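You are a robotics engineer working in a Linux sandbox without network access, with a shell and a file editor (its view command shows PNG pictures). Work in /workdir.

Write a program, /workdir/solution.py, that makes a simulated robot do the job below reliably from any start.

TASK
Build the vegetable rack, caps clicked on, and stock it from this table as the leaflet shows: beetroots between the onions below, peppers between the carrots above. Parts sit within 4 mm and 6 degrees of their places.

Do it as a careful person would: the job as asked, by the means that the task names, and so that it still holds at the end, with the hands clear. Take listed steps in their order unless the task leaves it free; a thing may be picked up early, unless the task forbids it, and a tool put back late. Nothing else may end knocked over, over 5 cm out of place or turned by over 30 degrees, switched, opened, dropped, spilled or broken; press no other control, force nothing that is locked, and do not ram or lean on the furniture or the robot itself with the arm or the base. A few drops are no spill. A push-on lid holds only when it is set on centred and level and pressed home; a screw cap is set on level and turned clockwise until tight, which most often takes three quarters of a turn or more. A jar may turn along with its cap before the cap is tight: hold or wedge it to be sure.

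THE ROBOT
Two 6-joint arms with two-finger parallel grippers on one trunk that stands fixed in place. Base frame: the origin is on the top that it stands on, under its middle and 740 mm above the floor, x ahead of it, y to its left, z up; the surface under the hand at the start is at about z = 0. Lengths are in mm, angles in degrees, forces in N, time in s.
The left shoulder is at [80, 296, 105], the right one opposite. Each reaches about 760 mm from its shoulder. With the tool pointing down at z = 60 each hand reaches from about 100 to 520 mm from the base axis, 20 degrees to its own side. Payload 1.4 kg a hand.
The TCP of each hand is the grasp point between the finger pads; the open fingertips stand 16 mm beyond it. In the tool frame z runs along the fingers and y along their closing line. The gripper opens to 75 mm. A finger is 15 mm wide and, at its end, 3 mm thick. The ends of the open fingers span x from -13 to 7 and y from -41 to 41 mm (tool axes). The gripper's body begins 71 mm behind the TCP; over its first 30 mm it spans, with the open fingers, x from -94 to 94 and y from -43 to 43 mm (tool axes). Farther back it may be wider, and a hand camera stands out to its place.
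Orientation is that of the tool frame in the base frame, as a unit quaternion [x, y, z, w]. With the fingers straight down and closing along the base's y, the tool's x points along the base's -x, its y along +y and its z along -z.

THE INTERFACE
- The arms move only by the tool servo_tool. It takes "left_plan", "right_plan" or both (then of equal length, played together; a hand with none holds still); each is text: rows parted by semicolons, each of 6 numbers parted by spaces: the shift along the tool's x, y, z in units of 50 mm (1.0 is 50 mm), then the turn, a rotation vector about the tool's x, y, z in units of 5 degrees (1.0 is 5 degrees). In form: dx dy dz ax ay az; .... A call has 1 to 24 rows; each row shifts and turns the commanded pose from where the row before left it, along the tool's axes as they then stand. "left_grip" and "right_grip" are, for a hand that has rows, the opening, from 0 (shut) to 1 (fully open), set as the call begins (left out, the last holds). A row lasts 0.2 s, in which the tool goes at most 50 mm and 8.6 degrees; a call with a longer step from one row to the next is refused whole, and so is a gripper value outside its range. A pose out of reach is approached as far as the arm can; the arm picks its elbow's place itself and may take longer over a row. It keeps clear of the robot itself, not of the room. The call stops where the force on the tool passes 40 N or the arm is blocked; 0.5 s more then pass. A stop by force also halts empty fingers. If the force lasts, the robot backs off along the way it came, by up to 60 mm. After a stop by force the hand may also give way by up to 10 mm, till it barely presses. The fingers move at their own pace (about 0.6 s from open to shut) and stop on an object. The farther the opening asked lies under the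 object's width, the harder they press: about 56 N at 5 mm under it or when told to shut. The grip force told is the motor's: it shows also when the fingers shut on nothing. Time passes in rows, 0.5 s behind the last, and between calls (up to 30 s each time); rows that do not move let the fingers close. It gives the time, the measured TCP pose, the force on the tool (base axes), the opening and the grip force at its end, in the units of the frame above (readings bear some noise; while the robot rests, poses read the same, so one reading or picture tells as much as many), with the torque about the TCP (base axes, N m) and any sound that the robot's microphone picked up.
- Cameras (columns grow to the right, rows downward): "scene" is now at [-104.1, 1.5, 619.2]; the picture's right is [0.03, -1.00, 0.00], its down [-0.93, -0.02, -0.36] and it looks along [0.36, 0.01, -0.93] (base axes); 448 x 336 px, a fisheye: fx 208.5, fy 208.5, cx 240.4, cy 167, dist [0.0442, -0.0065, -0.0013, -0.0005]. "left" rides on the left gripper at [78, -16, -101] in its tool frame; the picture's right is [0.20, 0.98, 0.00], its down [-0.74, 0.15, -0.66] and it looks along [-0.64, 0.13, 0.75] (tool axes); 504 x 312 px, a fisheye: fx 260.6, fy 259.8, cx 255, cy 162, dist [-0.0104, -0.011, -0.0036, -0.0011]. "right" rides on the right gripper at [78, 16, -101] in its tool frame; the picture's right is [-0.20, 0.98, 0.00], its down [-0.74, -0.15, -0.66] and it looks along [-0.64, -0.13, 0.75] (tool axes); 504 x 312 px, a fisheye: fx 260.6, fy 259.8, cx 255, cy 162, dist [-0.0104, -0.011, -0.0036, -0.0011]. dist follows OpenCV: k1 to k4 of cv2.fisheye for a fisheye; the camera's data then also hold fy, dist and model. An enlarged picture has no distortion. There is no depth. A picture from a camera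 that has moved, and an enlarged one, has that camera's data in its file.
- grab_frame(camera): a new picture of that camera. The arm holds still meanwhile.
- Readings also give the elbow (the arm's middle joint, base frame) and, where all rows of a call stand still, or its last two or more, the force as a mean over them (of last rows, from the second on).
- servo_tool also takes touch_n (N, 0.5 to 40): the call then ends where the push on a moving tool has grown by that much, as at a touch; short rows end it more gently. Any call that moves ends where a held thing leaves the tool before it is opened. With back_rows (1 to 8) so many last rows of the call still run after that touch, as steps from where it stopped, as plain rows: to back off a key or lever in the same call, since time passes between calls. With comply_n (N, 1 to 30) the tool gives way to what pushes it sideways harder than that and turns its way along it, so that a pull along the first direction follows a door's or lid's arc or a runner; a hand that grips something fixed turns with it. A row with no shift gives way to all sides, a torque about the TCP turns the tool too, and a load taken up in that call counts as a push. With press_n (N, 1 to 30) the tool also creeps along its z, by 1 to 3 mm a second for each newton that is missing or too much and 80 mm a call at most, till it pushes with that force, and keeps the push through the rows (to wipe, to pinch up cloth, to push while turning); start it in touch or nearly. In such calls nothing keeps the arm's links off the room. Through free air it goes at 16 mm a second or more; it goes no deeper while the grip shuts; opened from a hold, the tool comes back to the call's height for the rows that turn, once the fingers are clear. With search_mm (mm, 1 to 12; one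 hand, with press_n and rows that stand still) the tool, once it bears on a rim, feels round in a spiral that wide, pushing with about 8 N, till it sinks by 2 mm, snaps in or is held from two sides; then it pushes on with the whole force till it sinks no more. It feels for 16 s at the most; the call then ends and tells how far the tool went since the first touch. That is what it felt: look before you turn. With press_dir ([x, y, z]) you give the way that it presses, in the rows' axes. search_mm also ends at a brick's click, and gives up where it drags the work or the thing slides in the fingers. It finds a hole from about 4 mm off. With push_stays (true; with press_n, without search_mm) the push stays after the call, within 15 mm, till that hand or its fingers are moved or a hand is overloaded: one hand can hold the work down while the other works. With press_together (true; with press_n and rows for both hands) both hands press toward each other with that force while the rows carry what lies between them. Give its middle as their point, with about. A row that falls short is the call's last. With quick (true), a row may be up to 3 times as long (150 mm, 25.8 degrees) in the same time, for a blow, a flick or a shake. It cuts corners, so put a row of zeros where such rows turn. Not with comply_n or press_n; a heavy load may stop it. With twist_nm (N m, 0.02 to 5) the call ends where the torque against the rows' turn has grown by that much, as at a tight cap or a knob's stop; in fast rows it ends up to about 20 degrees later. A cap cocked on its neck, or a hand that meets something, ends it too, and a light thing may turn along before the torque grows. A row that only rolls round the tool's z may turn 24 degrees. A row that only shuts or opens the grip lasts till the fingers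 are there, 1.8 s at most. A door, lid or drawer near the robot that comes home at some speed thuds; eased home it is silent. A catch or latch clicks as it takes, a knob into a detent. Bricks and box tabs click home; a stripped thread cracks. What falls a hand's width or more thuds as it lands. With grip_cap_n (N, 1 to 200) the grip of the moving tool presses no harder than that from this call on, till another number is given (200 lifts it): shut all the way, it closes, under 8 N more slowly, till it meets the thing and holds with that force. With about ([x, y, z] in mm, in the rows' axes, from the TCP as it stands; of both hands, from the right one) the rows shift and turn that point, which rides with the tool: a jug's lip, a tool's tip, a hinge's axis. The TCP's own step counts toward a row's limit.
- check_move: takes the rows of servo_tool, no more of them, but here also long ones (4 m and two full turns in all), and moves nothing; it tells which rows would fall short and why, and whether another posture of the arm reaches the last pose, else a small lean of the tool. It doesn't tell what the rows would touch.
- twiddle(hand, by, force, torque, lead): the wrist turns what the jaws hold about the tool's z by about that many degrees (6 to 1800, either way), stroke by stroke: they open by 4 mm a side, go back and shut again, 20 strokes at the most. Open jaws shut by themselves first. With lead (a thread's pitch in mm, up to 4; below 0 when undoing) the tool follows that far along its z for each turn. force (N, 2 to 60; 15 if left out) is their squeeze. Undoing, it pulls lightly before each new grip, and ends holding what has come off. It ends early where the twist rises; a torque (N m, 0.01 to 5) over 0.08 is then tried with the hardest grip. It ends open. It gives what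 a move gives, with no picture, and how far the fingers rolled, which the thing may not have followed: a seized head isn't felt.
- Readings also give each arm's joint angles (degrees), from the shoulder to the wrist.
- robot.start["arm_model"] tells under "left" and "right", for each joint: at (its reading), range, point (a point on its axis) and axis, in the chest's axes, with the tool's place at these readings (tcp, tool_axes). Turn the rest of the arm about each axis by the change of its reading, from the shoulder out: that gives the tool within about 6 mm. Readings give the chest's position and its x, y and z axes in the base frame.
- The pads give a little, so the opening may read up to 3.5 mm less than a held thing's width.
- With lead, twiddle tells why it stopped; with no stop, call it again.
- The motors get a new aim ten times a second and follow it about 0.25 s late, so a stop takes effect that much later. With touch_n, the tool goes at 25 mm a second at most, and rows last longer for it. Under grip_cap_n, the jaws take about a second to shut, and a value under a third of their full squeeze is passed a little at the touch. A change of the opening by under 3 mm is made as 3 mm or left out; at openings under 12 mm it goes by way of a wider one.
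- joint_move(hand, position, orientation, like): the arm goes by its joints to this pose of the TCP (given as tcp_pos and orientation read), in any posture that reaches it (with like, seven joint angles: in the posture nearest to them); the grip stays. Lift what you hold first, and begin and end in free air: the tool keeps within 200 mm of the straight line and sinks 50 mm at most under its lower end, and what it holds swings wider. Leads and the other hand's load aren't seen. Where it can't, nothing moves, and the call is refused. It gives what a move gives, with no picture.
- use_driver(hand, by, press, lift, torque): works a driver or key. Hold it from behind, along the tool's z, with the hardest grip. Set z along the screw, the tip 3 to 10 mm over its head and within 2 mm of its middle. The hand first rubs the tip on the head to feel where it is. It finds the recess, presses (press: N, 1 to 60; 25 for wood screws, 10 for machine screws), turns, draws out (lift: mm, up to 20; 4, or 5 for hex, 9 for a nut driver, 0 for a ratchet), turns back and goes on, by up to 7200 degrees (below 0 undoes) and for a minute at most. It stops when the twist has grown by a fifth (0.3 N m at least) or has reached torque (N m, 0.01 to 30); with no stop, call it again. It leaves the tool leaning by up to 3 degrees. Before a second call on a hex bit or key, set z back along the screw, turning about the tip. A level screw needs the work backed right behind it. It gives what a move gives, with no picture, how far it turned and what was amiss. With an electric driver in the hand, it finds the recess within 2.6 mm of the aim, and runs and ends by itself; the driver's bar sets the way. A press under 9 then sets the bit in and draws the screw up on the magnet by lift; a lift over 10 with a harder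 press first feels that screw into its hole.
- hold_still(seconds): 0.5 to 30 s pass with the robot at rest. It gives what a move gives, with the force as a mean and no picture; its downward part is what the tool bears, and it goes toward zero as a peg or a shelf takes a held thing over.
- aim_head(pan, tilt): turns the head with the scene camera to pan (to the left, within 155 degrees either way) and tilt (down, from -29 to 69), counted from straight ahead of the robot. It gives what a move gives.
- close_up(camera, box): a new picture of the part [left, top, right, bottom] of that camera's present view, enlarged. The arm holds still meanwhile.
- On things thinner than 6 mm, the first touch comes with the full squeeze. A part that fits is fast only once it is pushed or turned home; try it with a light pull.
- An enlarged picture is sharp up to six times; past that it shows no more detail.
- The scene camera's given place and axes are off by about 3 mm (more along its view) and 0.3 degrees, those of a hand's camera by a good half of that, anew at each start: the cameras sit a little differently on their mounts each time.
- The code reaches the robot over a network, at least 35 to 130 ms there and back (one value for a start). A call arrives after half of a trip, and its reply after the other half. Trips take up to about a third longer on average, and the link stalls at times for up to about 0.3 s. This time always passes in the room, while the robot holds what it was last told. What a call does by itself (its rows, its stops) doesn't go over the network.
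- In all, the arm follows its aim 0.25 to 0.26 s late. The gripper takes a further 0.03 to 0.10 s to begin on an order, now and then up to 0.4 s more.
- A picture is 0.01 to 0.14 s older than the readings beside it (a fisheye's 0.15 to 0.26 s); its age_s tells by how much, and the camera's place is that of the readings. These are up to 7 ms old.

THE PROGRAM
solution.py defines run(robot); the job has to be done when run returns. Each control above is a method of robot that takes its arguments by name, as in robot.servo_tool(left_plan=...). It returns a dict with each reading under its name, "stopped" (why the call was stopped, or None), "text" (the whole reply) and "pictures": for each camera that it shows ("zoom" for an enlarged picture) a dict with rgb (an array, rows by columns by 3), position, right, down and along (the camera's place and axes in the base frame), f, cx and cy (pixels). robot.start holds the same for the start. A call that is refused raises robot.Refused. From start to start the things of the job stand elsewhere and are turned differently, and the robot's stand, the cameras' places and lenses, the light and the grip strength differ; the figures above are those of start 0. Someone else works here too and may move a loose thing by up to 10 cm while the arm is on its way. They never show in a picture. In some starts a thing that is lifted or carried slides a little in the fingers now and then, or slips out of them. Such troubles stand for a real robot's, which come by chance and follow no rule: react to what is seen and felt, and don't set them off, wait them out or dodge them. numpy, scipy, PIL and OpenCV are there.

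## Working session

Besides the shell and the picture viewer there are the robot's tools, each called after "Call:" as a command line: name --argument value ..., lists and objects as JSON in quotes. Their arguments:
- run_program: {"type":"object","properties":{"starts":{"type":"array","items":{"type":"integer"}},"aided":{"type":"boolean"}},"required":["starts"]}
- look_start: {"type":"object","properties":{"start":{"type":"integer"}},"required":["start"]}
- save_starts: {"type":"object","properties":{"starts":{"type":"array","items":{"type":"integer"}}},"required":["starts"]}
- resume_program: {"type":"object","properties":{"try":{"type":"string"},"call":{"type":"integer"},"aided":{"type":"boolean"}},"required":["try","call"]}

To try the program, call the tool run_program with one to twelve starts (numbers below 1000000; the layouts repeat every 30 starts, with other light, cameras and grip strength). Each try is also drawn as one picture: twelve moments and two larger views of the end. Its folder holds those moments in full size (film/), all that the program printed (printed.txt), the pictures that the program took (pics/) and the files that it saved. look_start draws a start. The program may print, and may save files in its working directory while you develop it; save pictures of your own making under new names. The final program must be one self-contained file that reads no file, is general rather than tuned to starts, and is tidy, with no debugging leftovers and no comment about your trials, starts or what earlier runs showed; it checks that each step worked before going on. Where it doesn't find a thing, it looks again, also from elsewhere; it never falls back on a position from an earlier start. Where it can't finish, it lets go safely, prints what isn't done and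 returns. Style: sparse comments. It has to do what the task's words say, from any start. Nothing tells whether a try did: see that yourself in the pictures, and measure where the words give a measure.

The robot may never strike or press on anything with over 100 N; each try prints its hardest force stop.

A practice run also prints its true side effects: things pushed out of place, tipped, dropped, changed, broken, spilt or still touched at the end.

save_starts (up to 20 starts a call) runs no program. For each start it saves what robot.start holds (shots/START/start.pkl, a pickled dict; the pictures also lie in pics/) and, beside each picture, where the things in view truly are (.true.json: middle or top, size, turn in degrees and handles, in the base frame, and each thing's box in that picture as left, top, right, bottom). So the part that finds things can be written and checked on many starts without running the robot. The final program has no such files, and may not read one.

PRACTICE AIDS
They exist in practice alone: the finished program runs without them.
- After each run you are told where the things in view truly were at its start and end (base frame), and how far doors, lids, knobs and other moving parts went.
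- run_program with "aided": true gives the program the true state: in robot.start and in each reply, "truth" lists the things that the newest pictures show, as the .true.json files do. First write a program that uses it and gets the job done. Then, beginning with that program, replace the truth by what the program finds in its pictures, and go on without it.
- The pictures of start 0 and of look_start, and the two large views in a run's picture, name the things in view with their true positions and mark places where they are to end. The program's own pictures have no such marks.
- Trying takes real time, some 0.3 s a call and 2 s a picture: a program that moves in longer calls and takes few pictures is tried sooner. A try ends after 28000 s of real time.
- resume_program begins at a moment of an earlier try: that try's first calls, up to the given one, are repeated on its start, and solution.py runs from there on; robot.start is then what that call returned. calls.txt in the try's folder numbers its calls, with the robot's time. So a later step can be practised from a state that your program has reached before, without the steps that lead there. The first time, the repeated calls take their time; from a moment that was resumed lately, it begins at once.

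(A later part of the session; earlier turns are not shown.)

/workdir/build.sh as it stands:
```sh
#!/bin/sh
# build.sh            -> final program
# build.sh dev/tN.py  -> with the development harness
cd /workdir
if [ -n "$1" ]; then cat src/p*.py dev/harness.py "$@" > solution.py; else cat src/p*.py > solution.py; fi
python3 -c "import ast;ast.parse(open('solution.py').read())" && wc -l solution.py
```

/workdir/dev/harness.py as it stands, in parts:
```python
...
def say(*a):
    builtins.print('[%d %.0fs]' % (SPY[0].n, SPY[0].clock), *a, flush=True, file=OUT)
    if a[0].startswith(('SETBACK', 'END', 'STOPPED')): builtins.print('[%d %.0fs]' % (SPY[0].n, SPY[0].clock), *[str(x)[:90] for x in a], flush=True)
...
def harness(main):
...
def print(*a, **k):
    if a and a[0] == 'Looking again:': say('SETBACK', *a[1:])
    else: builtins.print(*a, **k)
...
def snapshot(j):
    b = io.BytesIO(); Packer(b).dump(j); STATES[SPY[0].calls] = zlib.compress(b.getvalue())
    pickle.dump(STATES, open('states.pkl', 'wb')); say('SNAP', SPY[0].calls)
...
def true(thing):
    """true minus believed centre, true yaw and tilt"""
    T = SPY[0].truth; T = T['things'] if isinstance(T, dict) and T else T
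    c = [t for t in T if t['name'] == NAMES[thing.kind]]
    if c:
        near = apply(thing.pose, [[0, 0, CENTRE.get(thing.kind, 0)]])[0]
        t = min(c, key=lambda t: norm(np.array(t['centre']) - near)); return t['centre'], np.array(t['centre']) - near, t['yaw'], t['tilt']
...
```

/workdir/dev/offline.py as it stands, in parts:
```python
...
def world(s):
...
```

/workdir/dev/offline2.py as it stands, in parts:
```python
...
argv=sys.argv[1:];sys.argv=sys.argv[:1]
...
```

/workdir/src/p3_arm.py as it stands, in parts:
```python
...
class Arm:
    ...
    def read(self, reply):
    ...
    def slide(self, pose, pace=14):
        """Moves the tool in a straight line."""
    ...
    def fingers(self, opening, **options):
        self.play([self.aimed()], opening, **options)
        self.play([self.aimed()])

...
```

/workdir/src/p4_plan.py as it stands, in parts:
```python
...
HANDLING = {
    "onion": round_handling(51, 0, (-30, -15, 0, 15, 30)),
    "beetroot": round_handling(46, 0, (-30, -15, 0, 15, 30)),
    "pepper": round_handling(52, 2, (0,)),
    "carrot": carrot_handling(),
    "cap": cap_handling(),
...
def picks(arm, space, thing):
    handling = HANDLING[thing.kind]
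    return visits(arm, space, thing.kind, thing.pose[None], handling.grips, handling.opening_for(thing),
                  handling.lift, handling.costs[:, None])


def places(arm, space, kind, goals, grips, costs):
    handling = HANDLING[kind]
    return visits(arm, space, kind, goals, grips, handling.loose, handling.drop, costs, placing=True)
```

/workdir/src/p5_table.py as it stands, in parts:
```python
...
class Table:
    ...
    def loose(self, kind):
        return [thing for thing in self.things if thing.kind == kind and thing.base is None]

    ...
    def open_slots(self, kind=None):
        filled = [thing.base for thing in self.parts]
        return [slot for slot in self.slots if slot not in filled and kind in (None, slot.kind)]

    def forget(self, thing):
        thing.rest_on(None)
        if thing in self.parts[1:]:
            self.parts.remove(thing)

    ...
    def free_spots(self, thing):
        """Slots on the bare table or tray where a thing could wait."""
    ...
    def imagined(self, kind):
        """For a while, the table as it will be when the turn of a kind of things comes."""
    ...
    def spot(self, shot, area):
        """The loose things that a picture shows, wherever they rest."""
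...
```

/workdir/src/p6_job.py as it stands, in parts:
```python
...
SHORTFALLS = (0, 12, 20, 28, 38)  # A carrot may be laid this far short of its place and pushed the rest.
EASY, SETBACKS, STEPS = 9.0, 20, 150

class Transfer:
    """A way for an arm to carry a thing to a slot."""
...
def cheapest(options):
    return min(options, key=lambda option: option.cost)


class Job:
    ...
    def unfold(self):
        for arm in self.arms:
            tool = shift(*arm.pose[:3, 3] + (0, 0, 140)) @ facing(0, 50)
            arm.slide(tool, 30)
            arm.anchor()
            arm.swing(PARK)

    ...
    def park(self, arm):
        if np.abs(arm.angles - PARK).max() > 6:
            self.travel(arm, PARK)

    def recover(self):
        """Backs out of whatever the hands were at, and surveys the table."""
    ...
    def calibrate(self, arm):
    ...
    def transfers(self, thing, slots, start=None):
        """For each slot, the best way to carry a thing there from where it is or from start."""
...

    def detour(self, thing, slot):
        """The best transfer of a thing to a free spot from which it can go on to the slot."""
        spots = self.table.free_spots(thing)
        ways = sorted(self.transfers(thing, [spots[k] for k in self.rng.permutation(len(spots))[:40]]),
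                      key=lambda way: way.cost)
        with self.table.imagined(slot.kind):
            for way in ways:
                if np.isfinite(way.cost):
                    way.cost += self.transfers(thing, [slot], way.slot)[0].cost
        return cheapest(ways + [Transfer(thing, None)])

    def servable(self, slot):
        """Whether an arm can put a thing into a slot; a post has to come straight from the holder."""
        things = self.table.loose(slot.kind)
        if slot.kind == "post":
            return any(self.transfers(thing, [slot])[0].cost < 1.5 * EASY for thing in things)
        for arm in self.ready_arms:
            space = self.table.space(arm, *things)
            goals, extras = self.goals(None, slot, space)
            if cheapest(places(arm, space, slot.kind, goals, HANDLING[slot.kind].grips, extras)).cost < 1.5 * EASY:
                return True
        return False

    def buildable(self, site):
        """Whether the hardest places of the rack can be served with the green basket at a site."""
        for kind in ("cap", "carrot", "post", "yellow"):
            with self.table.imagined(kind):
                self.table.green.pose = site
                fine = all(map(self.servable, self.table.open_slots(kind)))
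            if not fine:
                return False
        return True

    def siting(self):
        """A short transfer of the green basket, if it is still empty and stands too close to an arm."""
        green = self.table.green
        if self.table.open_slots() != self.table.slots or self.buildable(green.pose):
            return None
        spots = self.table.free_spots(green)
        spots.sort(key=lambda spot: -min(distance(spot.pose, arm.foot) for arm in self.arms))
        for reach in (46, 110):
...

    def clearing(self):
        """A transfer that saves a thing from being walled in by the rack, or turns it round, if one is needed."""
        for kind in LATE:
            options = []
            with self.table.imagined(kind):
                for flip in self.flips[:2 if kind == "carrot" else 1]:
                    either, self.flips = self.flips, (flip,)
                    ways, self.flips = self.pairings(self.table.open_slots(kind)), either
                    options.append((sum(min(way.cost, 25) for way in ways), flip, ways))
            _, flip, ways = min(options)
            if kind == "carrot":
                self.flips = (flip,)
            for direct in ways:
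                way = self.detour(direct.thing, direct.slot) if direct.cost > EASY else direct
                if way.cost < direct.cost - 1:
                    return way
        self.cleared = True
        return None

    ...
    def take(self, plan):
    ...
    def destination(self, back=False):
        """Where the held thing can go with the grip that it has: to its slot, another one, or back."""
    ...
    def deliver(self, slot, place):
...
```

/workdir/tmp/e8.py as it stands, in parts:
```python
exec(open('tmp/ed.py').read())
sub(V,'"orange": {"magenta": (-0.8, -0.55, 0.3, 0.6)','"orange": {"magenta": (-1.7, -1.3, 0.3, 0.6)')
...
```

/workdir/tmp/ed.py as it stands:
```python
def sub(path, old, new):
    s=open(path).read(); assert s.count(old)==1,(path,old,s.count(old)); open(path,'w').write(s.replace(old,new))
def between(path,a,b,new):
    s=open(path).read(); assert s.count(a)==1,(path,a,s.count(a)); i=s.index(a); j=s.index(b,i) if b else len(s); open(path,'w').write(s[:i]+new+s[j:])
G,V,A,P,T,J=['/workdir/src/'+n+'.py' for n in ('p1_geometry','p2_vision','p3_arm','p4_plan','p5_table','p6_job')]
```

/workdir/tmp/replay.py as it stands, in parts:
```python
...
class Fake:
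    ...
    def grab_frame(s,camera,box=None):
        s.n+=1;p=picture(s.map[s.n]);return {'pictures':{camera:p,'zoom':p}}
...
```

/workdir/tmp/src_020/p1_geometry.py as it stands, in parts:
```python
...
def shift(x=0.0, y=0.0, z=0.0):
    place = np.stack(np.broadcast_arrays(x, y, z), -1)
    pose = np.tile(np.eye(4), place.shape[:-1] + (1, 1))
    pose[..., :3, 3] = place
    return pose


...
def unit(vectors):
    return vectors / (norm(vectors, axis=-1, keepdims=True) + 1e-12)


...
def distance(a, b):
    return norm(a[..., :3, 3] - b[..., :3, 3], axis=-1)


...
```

```bash
cd /workdir; cat > tmp/e9.py <<'E'
exec(open('tmp/ed.py').read())
between(J,"    def detour(self, thing, slot):","    def clearing(self):",'''    def detour(self, thing, slot):
        """The best transfer of a thing to a free spot from which it can go on to the slot."""
        spots, best = self.table.free_spots(thing), Transfer(thing, None)
        self.rng.shuffle(spots)
        for first in range(0, min(len(spots), 240), 40):
            ways = [way for way in self.transfers(thing, spots[first:first + 40]) if np.isfinite(way.cost)]
            with self.table.imagined(slot.kind):
                for way in ways:
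                    way.cost += self.transfers(thing, [slot], way.slot)[0].cost
            best = cheapest([best, *ways])
            if best.cost < 2 * EASY or first and np.isfinite(best.cost):
                break
        return best

    def effort(self, slot):
        """What it takes to put a thing into a slot; a post has to come straight from the holder."""
        things, costs = self.table.loose(slot.kind), [np.inf]
        if slot.kind == "post":
            return min(costs + [self.transfers(thing, [slot])[0].cost for thing in things])
        for arm in self.ready_arms:
            space = self.table.space(arm, *things)
            goals, extras = self.goals(None, slot, space)
            costs.append(cheapest(places(arm, space, slot.kind, goals, HANDLING[slot.kind].grips, extras)).cost)
        return min(costs)

    def hardship(self, site, bound=np.inf):
        """The effort at the rack's hardest place if the green basket stands at a site; inf from a bound on."""
        worst = 0
        for kind in ("cap", "carrot", "post", "yellow"):
            with self.table.imagined(kind):
                self.table.green.pose = site
                worst = max(worst, *map(self.effort, self.table.open_slots(kind)))
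            if worst >= bound:
                return np.inf
        return worst

    def siting(self):
        """A short transfer of the green basket, if it is still empty and stands too close to an arm."""
        green, best = self.table.green, None
        worst = self.hardship(green.pose) if self.table.open_slots() == self.table.slots else 0
        for reach, bearable in ((46, FAIR), (110, 2 * EASY)):
            if worst > bearable:
                spots = [spot for spot in self.table.free_spots(green) if distance(spot.pose, green.pose) < reach]
                spots.sort(key=lambda spot: -min(distance(spot.pose, arm.foot) for arm in self.arms))
                for way in self.transfers(green, spots[:40:2]):
                    cost = self.hardship(way.slot.pose, worst - 0.5) if worst > FAIR and way.cost < EASY else np.inf
                    if cost < worst:
                        best, worst = way, cost
        return best

''')
sub(J,"EASY, SETBACKS, STEPS = 9.0, 20, 150","EASY, FAIR = 9.0, 11.0  # Costs of transfers.\nSETBACKS, STEPS = 20, 150")
E
python3 tmp/e9.py; pkill -f offline2; cat tmp/o1.txt tmp/o2.txt | grep '!!' ; wc -l tmp/o1.txt tmp/o2.txt
cat > tmp/a.py <<'E'
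import sys;sys.argv=sys.argv[:1];__name__='x'
exec(open('dev/offline2.py').read())
for s in (2,4,8,10,13,14,15,21,26,7,18,23,25,0,24):
    j=world(s);t=time.time();print(s,'%.1f (%.0fs)'%(j.hardship(j.table.green.pose),time.time()-t),end='; ',flush=True)
E
(OMP_NUM_THREADS=1 python3 tmp/a.py > tmp/g1.txt &) ; OMP_NUM_THREADS=1 python3 dev/offline2.py green 4 5;  OMP_NUM_THREADS=1 python3 dev/offline2.py green 10 11; cat tmp/g1.txt
```

```text
1 green [232.  51.]->[180.  49.] 50s *car !!a pepper is not to be found
4 green [ 272. -332.]->[ 204. -356.] 137s *cap *cap *cap !!no way to move a carrot !!no way to move a carrot
10 green [ 273. -337.]->[ 217. -366.] 61s *cap !!no way to move a carrot
121 yellow [306. 304.]->[369. 307.] 74s *car !!a pepper is not to be found
  20 tmp/o1.txt
  23 tmp/o2.txt
  43 total
4 green [ 272. -332.]->[ 204. -356.] 107s *gre[ 249. -363.] *car
10 green [ 273. -337.]->[ 217. -366.] 92s *gre[ 261. -376.] *car
2 9.5 (9s); 4 9.6 (9s); 8 9.6 (7s); 10 9.6 (8s); 13 9.5 (6s); 14 6.1 (6s); 15 11.1 (6s); 21 6.4 (8s); 26 9.4 (7s); 7 3.2 (9s); 18 3.7 (9s); 23 2.5 (11s); 25 2.5 (11s); 0 4.0 (7s); 24 5.0 (8s); 
```

```bash
cd /workdir; cat > dev/drop.py <<'E'
def main(robot):
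    j=Job(robot);j.unfold();j.recover();T=j.table
    for a in j.arms: j.calibrate(a)
    g=T.green;spots=[s for s in T.free_spots(g) if 55<distance(s.pose,g.pose)<110]
    spots.sort(key=lambda s:-distance(s.pose,g.pose))
    if spots:
        w=cheapest(j.transfers(g,spots[:20]));j.take(w);j.deliver(*j.destination());j.recover()
    for n,kind in enumerate(('cap','cap','cap','pepper','pepper','post','post')):
        try:
            things=[t for t in T.loose(kind) if t.score<2]
            o=[(p.cost,id(p),a,t,p) for a in j.arms for t in things for p in picks(a,T.space(a,t),t)]
            c,_,a,t,p=min(o);t.score=3
            j.take(Transfer(t,t,a,p,p))
            if not a.held: continue
            if n%2:
                way=unit((g.place-t.place)*(1,1,0))*(45 if kind=='post' else 10)
                a.slide(shift(*way+(0,0,25))@a.pose)
            a.fingers(60);a.held=None;T.forget(t);a.refuge=None
            j.park(a);robot.grab_frame(camera='scene')
            say('DROPPED',kind,true(t))
        except Setback as e: say('SETBACK',e);j.recover()
    j.recover();snapshot(j)
run=harness(main)
E
./build.sh dev/drop.py
```

```text
2331 solution.py
```

Call:
run_program --starts '[0,1,2,9,13,23]' --aided true

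```text
start 0: the program ran to its end; ended at 367 s after 202 calls; force stops 0; side effects: none; picture: runs/027_start0/film.png
truly, at the start (base frame, mm): green basket middle [290.0, -85.0, 31.0], turned -92.0 degrees; yellow basket middle [326.0, 189.0, 31.0], turned 2.0 degrees; rack post middle [225.0, 350.0, 101.0], turned -91.0 degrees; rack post middle [285.0, 348.0, 101.0], turned -91.0 degrees; rack post middle [345.0, 347.0, 101.0], turned -91.0 degrees; rack post middle [405.0, 345.0, 101.0], turned -91.0 degrees; red onion middle [243.0, -306.0, 29.0], turned -94.0 degrees; red onion middle [340.0, -387.0, 29.0], turned 66.0 degrees; red onion middle [328.0, -470.0, 29.0], turned 106.0 degrees; red onion middle [429.0, -401.0, 29.0], turned -174.0 degrees; beetroot middle [237.0, -384.0, 27.0], turned -55.0 degrees; beetroot middle [444.0, -317.0, 27.0], turned 145.0 degrees; green pepper middle [228.0, -470.0, 42.0], turned -15.0 degrees; green pepper middle [344.0, -310.0, 42.0], turned 25.0 degrees; carrot middle [419.0, -58.0, 14.0], turned -90.0 degrees; carrot middle [479.0, -50.0, 14.0], turned 87.0 degrees
truly, at the end (base frame, mm): green basket middle [199.0, -112.0, 31.0], turned -77.0 degrees; yellow basket middle [326.0, 189.0, 31.0], turned 1.0 degrees; rack post middle [225.0, 350.0, 101.0], turned -91.0 degrees; rack post middle [285.0, 348.0, 101.0], turned -91.0 degrees; rack post middle [346.0, 346.0, 101.0], turned -92.0 degrees; rack post middle [385.0, 263.0, 85.0], turned -85.0 degrees; red onion middle [243.0, -306.0, 29.0], turned -94.0 degrees; red onion middle [340.0, -387.0, 29.0], turned 66.0 degrees; red onion middle [328.0, -470.0, 29.0], turned 106.0 degrees; red onion middle [429.0, -401.0,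 29.0], turned -174.0 degrees; beetroot middle [237.0, -384.0, 27.0], turned -55.0 degrees; beetroot middle [444.0, -317.0, 27.0], turned 145.0 degrees; green pepper middle [230.0, -470.0, 42.0], turned -15.0 degrees; green pepper middle [340.0, -300.0, 42.0], turned 25.0 degrees; carrot middle [419.0, -58.0, 14.0], turned -90.0 degrees; carrot middle [479.0, -50.0, 14.0], turned 87.0 degrees
[113 207s] SETBACK the hand is held up
[202 363s] END real 559s

start 1: the program ran to its end; ended at 51 s after 32 calls; force stops 0; side effects: none; picture: runs/027_start1/film.png
truly, at the start (base frame, mm): green basket middle [232.0, 51.0, 31.0], turned -98.0 degrees; yellow basket middle [306.0, 304.0, 31.0], turned 1.0 degrees; rack post middle [168.0, 438.0, 101.0], turned -91.0 degrees; rack post middle [228.0, 437.0, 101.0], turned -91.0 degrees; rack post middle [288.0, 437.0, 101.0], turned -91.0 degrees; rack post middle [348.0, 436.0, 101.0], turned -91.0 degrees; red onion middle [189.0, -201.0, 29.0], turned -91.0 degrees; red onion middle [290.0, -277.0, 29.0], turned 69.0 degrees; red onion middle [282.0, -361.0, 29.0], turned 109.0 degrees; red onion middle [380.0, -286.0, 29.0], turned -171.0 degrees; beetroot middle [187.0, -279.0, 27.0], turned -52.0 degrees; beetroot middle [390.0, -202.0, 27.0], turned 148.0 degrees; green pepper middle [290.0, -199.0, 42.0], turned 28.0 degrees; carrot middle [392.0, 63.0, 14.0], turned -74.0 degrees; carrot middle [477.0, 54.0, 14.0], turned 96.0 degrees; post cap middle [407.0, -45.0, 9.0], turned -89.0 degrees
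truly, at the end (base frame, mm): green basket middle [156.0, 72.0, 31.0], turned -99.0 degrees; yellow basket middle [306.0, 304.0, 31.0], turned 1.0 degrees; rack post middle [288.0, 437.0, 101.0], turned -91.0 degrees; rack post middle [348.0, 436.0, 101.0], turned -91.0 degrees; red onion middle [189.0, -201.0, 29.0], turned -91.0 degrees; red onion middle [290.0, -277.0, 29.0], turned 69.0 degrees; red onion middle [282.0, -361.0, 29.0], turned 109.0 degrees; red onion middle [380.0, -286.0, 29.0], turned -171.0 degrees; beetroot middle [187.0, -279.0, 27.0], turned -52.0 degrees; beetroot middle [390.0, -202.0, 27.0], turned 148.0 degrees; green pepper middle [182.0, -365.0, 42.0], turned -12.0 degrees; green pepper middle [290.0, -199.0, 42.0], turned 28.0 degrees; carrot middle [392.0, 63.0, 14.0], turned -74.0 degrees; carrot middle [477.0, 54.0, 14.0], turned 96.0 degrees; post cap middle [407.0, -45.0, 9.0], turned -89.0 degrees; post cap middle [395.0, 171.0, 9.0], turned -87.0 degrees
                 ~~~~~~~~~~~^^^
  File "solution.py", line 1747, in calibrate
    self.sight(arm, basket)
    ~~~~~~~~~~^^^^^^^^^^^^^
  File "solution.py", line 1716, in sight
    raise Setback(f"the {basket.kind} basket is not where it was")
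<run_path>.Setback: the green basket is not where it was

[32 50s] END real 79s

start 2: the program ran to its end; ended at 165 s after 98 calls; force stops 0; side effects: none; picture: runs/027_start2/film.png
truly, at the start (base frame, mm): green basket middle [251.0, -343.0, 31.0], turned -87.0 degrees; yellow basket middle [319.0, -85.0, 31.0], turned 177.0 degrees; rack post middle [244.0, 76.0, 101.0], turned -94.0 degrees; rack post middle [304.0, 72.0, 101.0], turned -94.0 degrees; rack post middle [364.0, 68.0, 101.0], turned -94.0 degrees; rack post middle [424.0, 64.0, 101.0], turned -94.0 degrees; red onion middle [142.0, -610.0, 29.0], turned -81.0 degrees; red onion middle [255.0, -666.0, 29.0], turned 79.0 degrees; red onion middle [262.0, -750.0, 29.0], turned 119.0 degrees; red onion middle [345.0, -660.0, 29.0], turned -161.0 degrees; beetroot middle [153.0, -687.0, 27.0], turned -42.0 degrees; beetroot middle [340.0, -575.0, 27.0], turned 158.0 degrees; green pepper middle [164.0, -772.0, 42.0], turned -2.0 degrees; green pepper middle [241.0, -590.0, 42.0], turned 38.0 degrees; carrot middle [410.0, -352.0, 14.0], turned -98.0 degrees; carrot middle [487.0, -347.0, 14.0], turned 83.0 degrees
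truly, at the end (base frame, mm): green basket middle [176.0, -412.0, 39.0], turned -105.0 degrees; yellow basket middle [319.0, -85.0, 31.0], turned 177.0 degrees; rack post middle [244.0, 76.0, 101.0], turned -94.0 degrees; rack post middle [304.0, 72.0, 101.0], turned -94.0 degrees; rack post middle [364.0, 68.0, 101.0], turned -94.0 degrees; rack post middle [424.0, 64.0, 101.0], turned -94.0 degrees; red onion middle [141.0, -610.0, 29.0], turned -81.0 degrees; red onion middle [255.0, -667.0, 29.0], turned 79.0 degrees; red onion middle [262.0, -751.0, 29.0], turned 119.0 degrees; red onion middle [344.0, -661.0, 29.0], turned -161.0 degrees; beetroot middle [153.0, -687.0, 27.0], turned -42.0 degrees; beetroot middle [340.0, -575.0, 27.0], turned 158.0 degrees; green pepper middle [164.0, -773.0, 42.0], turned -2.0 degrees; green pepper middle [241.0, -591.0, 42.0], turned 38.0 degrees; carrot middle [410.0, -352.0, 14.0], turned -98.0 degrees; carrot middle [487.0, -347.0, 14.0], turned 83.0 degrees
n find_baskets
    move(self.green, self.find_part("green", (290, 190), FLAT)[0])
                     ~~~~~~~~~~~~~~^^^^^^^^^^^^^^^^^^^^^^^^^^^
  File "solution.py", line 1451, in find_part
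    raise Setback(f"the {kind} part is not to be seen")
<run_path>.Setback: the green part is not to be seen

[98 165s] END real 275s

start 9: the program ran to its end; ended at 383 s after 215 calls; force stops 0; side effects: none; picture: runs/027_start9/film.png
truly, at the start (base frame, mm): green basket middle [233.0, -21.0, 31.0], turned -83.0 degrees; yellow basket middle [412.0, 242.0, 31.0], turned -1.0 degrees; rack post middle [220.0, 411.0, 101.0], turned -86.0 degrees; rack post middle [280.0, 415.0, 101.0], turned -86.0 degrees; rack post middle [340.0, 419.0, 101.0], turned -86.0 degrees; rack post middle [400.0, 423.0, 101.0], turned -86.0 degrees; red onion middle [229.0, -257.0, 29.0], turned -95.0 degrees; red onion middle [325.0, -339.0, 29.0], turned 65.0 degrees; red onion middle [311.0, -423.0, 29.0], turned 105.0 degrees; red onion middle [413.0, -355.0, 29.0], turned -175.0 degrees; beetroot middle [221.0, -335.0, 27.0], turned -56.0 degrees; beetroot middle [429.0, -271.0, 27.0], turned 144.0 degrees; green pepper middle [211.0, -421.0, 42.0], turned -16.0 degrees; green pepper middle [330.0, -262.0, 42.0], turned 24.0 degrees; carrot middle [386.0, 9.0, 14.0], turned -98.0 degrees; carrot middle [464.0, 16.0, 14.0], turned 103.0 degrees
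truly, at the end (base frame, mm): green basket middle [206.0, 81.0, 31.0], turned -68.0 degrees; yellow basket middle [412.0, 241.0, 31.0], turned -1.0 degrees; rack post middle [220.0, 411.0, 101.0], turned -86.0 degrees; rack post middle [280.0, 415.0, 101.0], turned -86.0 degrees; rack post middle [327.0, 322.0, 73.0], turned -93.0 degrees; rack post middle [400.0, 423.0, 101.0], turned -86.0 degrees; red onion middle [229.0, -257.0, 29.0], turned -95.0 degrees; red onion middle [325.0, -339.0, 29.0], turned 65.0 degrees; red onion middle [311.0, -423.0, 29.0], turned 105.0 degrees; red onion middle [413.0, -355.0, 29.0], turned -175.0 degrees; beetroot middle [221.0, -335.0, 27.0], turned -56.0 degrees; beetroot middle [429.0, -271.0, 27.0], turned 144.0 degrees; green pepper middle [198.0, -444.0, 33.0], turned -13.0 degrees; green pepper middle [329.0, -262.0, 42.0], turned 24.0 degrees; carrot middle [386.0, 9.0, 14.0], turned -98.0 degrees; carrot middle [464.0, 16.0, 14.0], turned 103.0 degrees
[215 380s] END real 587s

start 13: the program ran to its end; ended at 138 s after 81 calls; force stops 0; side effects: vr lower is still touched; picture: runs/027_start13/film.png
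truly, at the start (base frame, mm): green basket middle [274.0, -273.0, 31.0], turned -89.0 degrees; yellow basket middle [246.0, 1.0, 31.0], turned 7.0 degrees; rack post middle [277.0, 152.0, 101.0], turned -86.0 degrees; rack post middle [337.0, 156.0, 101.0], turned -86.0 degrees; rack post middle [397.0, 160.0, 101.0], turned -86.0 degrees; rack post middle [457.0, 164.0, 101.0], turned -86.0 degrees; red onion middle [138.0, -510.0, 29.0], turned -88.0 degrees; red onion middle [244.0, -580.0, 29.0], turned 72.0 degrees; red onion middle [240.0, -665.0, 29.0], turned 112.0 degrees; red onion middle [333.0, -585.0, 29.0], turned -168.0 degrees; beetroot middle [140.0, -588.0, 27.0], turned -49.0 degrees; beetroot middle [339.0, -500.0, 27.0], turned 151.0 degrees; green pepper middle [141.0, -675.0, 42.0], turned -9.0 degrees; green pepper middle [239.0, -503.0, 42.0], turned 31.0 degrees; carrot middle [410.0, -255.0, 14.0], turned -94.0 degrees; carrot middle [484.0, -246.0, 14.0], turned 83.0 degrees
truly, at the end (base frame, mm): green basket middle [200.0, -318.0, 41.0], turned -76.0 degrees; yellow basket middle [246.0, 1.0, 31.0], turned 7.0 degrees; rack post middle [277.0, 152.0, 101.0], turned -86.0 degrees; rack post middle [337.0, 156.0, 101.0], turned -86.0 degrees; rack post middle [397.0, 160.0, 101.0], turned -86.0 degrees; rack post middle [457.0, 164.0, 101.0], turned -86.0 degrees; red onion middle [138.0, -511.0, 29.0], turned -88.0 degrees; red onion middle [244.0, -581.0, 29.0], turned 72.0 degrees; red onion middle [240.0, -665.0, 29.0], turned 112.0 degrees; red onion middle [333.0, -586.0, 29.0], turned -168.0 degrees; beetroot middle [140.0, -589.0, 27.0], turned -49.0 degrees; beetroot middle [339.0, -500.0, 27.0], turned 151.0 degrees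; green pepper middle [141.0, -675.0, 42.0], turned -9.0 degrees; green pepper middle [239.0, -504.0, 42.0], turned 31.0 degrees; carrot middle [410.0, -255.0, 14.0], turned -94.0 degrees; carrot middle [484.0, -246.0, 14.0], turned 83.0 degrees
n
    arm.settle(shift(z=4) @ tool, arm.grip[:3, 3], 0.8)
    ~~~~~~~~~~^^^^^^^^^^^^^^^^^^^^^^^^^^^^^^^^^^^^^^^^^
  File "solution.py", line 2247, in g
    r = f(self, *a, **k)
  File "solution.py", line 802, in settle
    raise Setback("the hand is held up")
<run_path>.Setback: the hand is held up

[81 138s] END real 236s

start 23: the program ran to its end; ended at 161 s after 81 calls; force stops 0; side effects: vr lower is still touched; picture: runs/027_start23/film.png
truly, at the start (base frame, mm): green basket middle [212.0, -5.0, 31.0], turned -173.0 degrees; yellow basket middle [254.0, 198.0, 31.0], turned 0.0 degrees; rack post middle [238.0, 376.0, 101.0], turned -92.0 degrees; rack post middle [298.0, 373.0, 101.0], turned -92.0 degrees; rack post middle [358.0, 371.0, 101.0], turned -92.0 degrees; rack post middle [417.0, 369.0, 101.0], turned -92.0 degrees; red onion middle [201.0, -323.0, 29.0], turned -80.0 degrees; red onion middle [315.0, -378.0, 29.0], turned 80.0 degrees; red onion middle [323.0, -462.0, 29.0], turned 120.0 degrees; red onion middle [405.0, -371.0, 29.0], turned -160.0 degrees; beetroot middle [214.0, -400.0, 27.0], turned -41.0 degrees; beetroot middle [399.0, -286.0, 27.0], turned 159.0 degrees; green pepper middle [226.0, -486.0, 42.0], turned -1.0 degrees; green pepper middle [301.0, -303.0, 42.0], turned 39.0 degrees; carrot middle [406.0, -57.0, 14.0], turned -97.0 degrees; carrot middle [478.0, -66.0, 14.0], turned 85.0 degrees
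truly, at the end (base frame, mm): green basket middle [196.0, -97.0, 46.0], turned -158.0 degrees; yellow basket middle [254.0, 198.0, 31.0], turned 0.0 degrees; rack post middle [417.0, 369.0, 101.0], turned -92.0 degrees; red onion middle [201.0, -323.0, 29.0], turned -80.0 degrees; red onion middle [315.0, -378.0, 29.0], turned 80.0 degrees; red onion middle [323.0, -462.0, 29.0], turned 120.0 degrees; red onion middle [405.0, -371.0, 29.0], turned -160.0 degrees; beetroot middle [214.0, -400.0, 27.0], turned -41.0 degrees; beetroot middle [399.0, -286.0, 27.0], turned 159.0 degrees; green pepper middle [226.0, -486.0, 42.0], turned -1.0 degrees; green pepper middle [301.0, -303.0, 42.0], turned 39.0 degrees; carrot middle [406.0, -57.0, 14.0], turned -97.0 degrees; carrot middle [478.0, -66.0, 14.0], turned 85.0 degrees; post cap middle [436.0, -191.0, 9.0], turned -91.0 degrees; post cap middle [376.0, -197.0, 9.0], turned -69.0 degrees; market tray middle [313.0, -385.0, 8.0], turned -81.0 degrees
n
    arm.settle(shift(z=4) @ tool, arm.grip[:3, 3], 0.8)
    ~~~~~~~~~~^^^^^^^^^^^^^^^^^^^^^^^^^^^^^^^^^^^^^^^^^
  File "solution.py", line 2247, in g
    r = f(self, *a, **k)
  File "solution.py", line 802, in settle
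    raise Setback("the hand is held up")
<run_path>.Setback: the hand is held up

[81 161s] END real 262s
```

```bash
cd /workdir && wc src/*.py && ls runs | tail -30
```

```text
   112    418   3255 src/p1_geometry.py
   401   2728  21788 src/p2_vision.py
   324   1884  15412 src/p3_arm.py
   390   2385  18752 src/p4_plan.py
   392   2402  20680 src/p5_table.py
   559   2947  27041 src/p6_job.py
  2178  12764 106928 total
025_start103
025_start104
025_start106
025_start107
025_start109
025_start110
025_start112
025_start113
025_start114
025_start91
025_start95
025_start96
026_start117
026_start118
026_start119
026_start121
026_start122
026_start126
026_start128
026_start130
026_start136
026_start143
026_start144
026_start146
027_start0
027_start1
027_start13
027_start2
027_start23
027_start9
```

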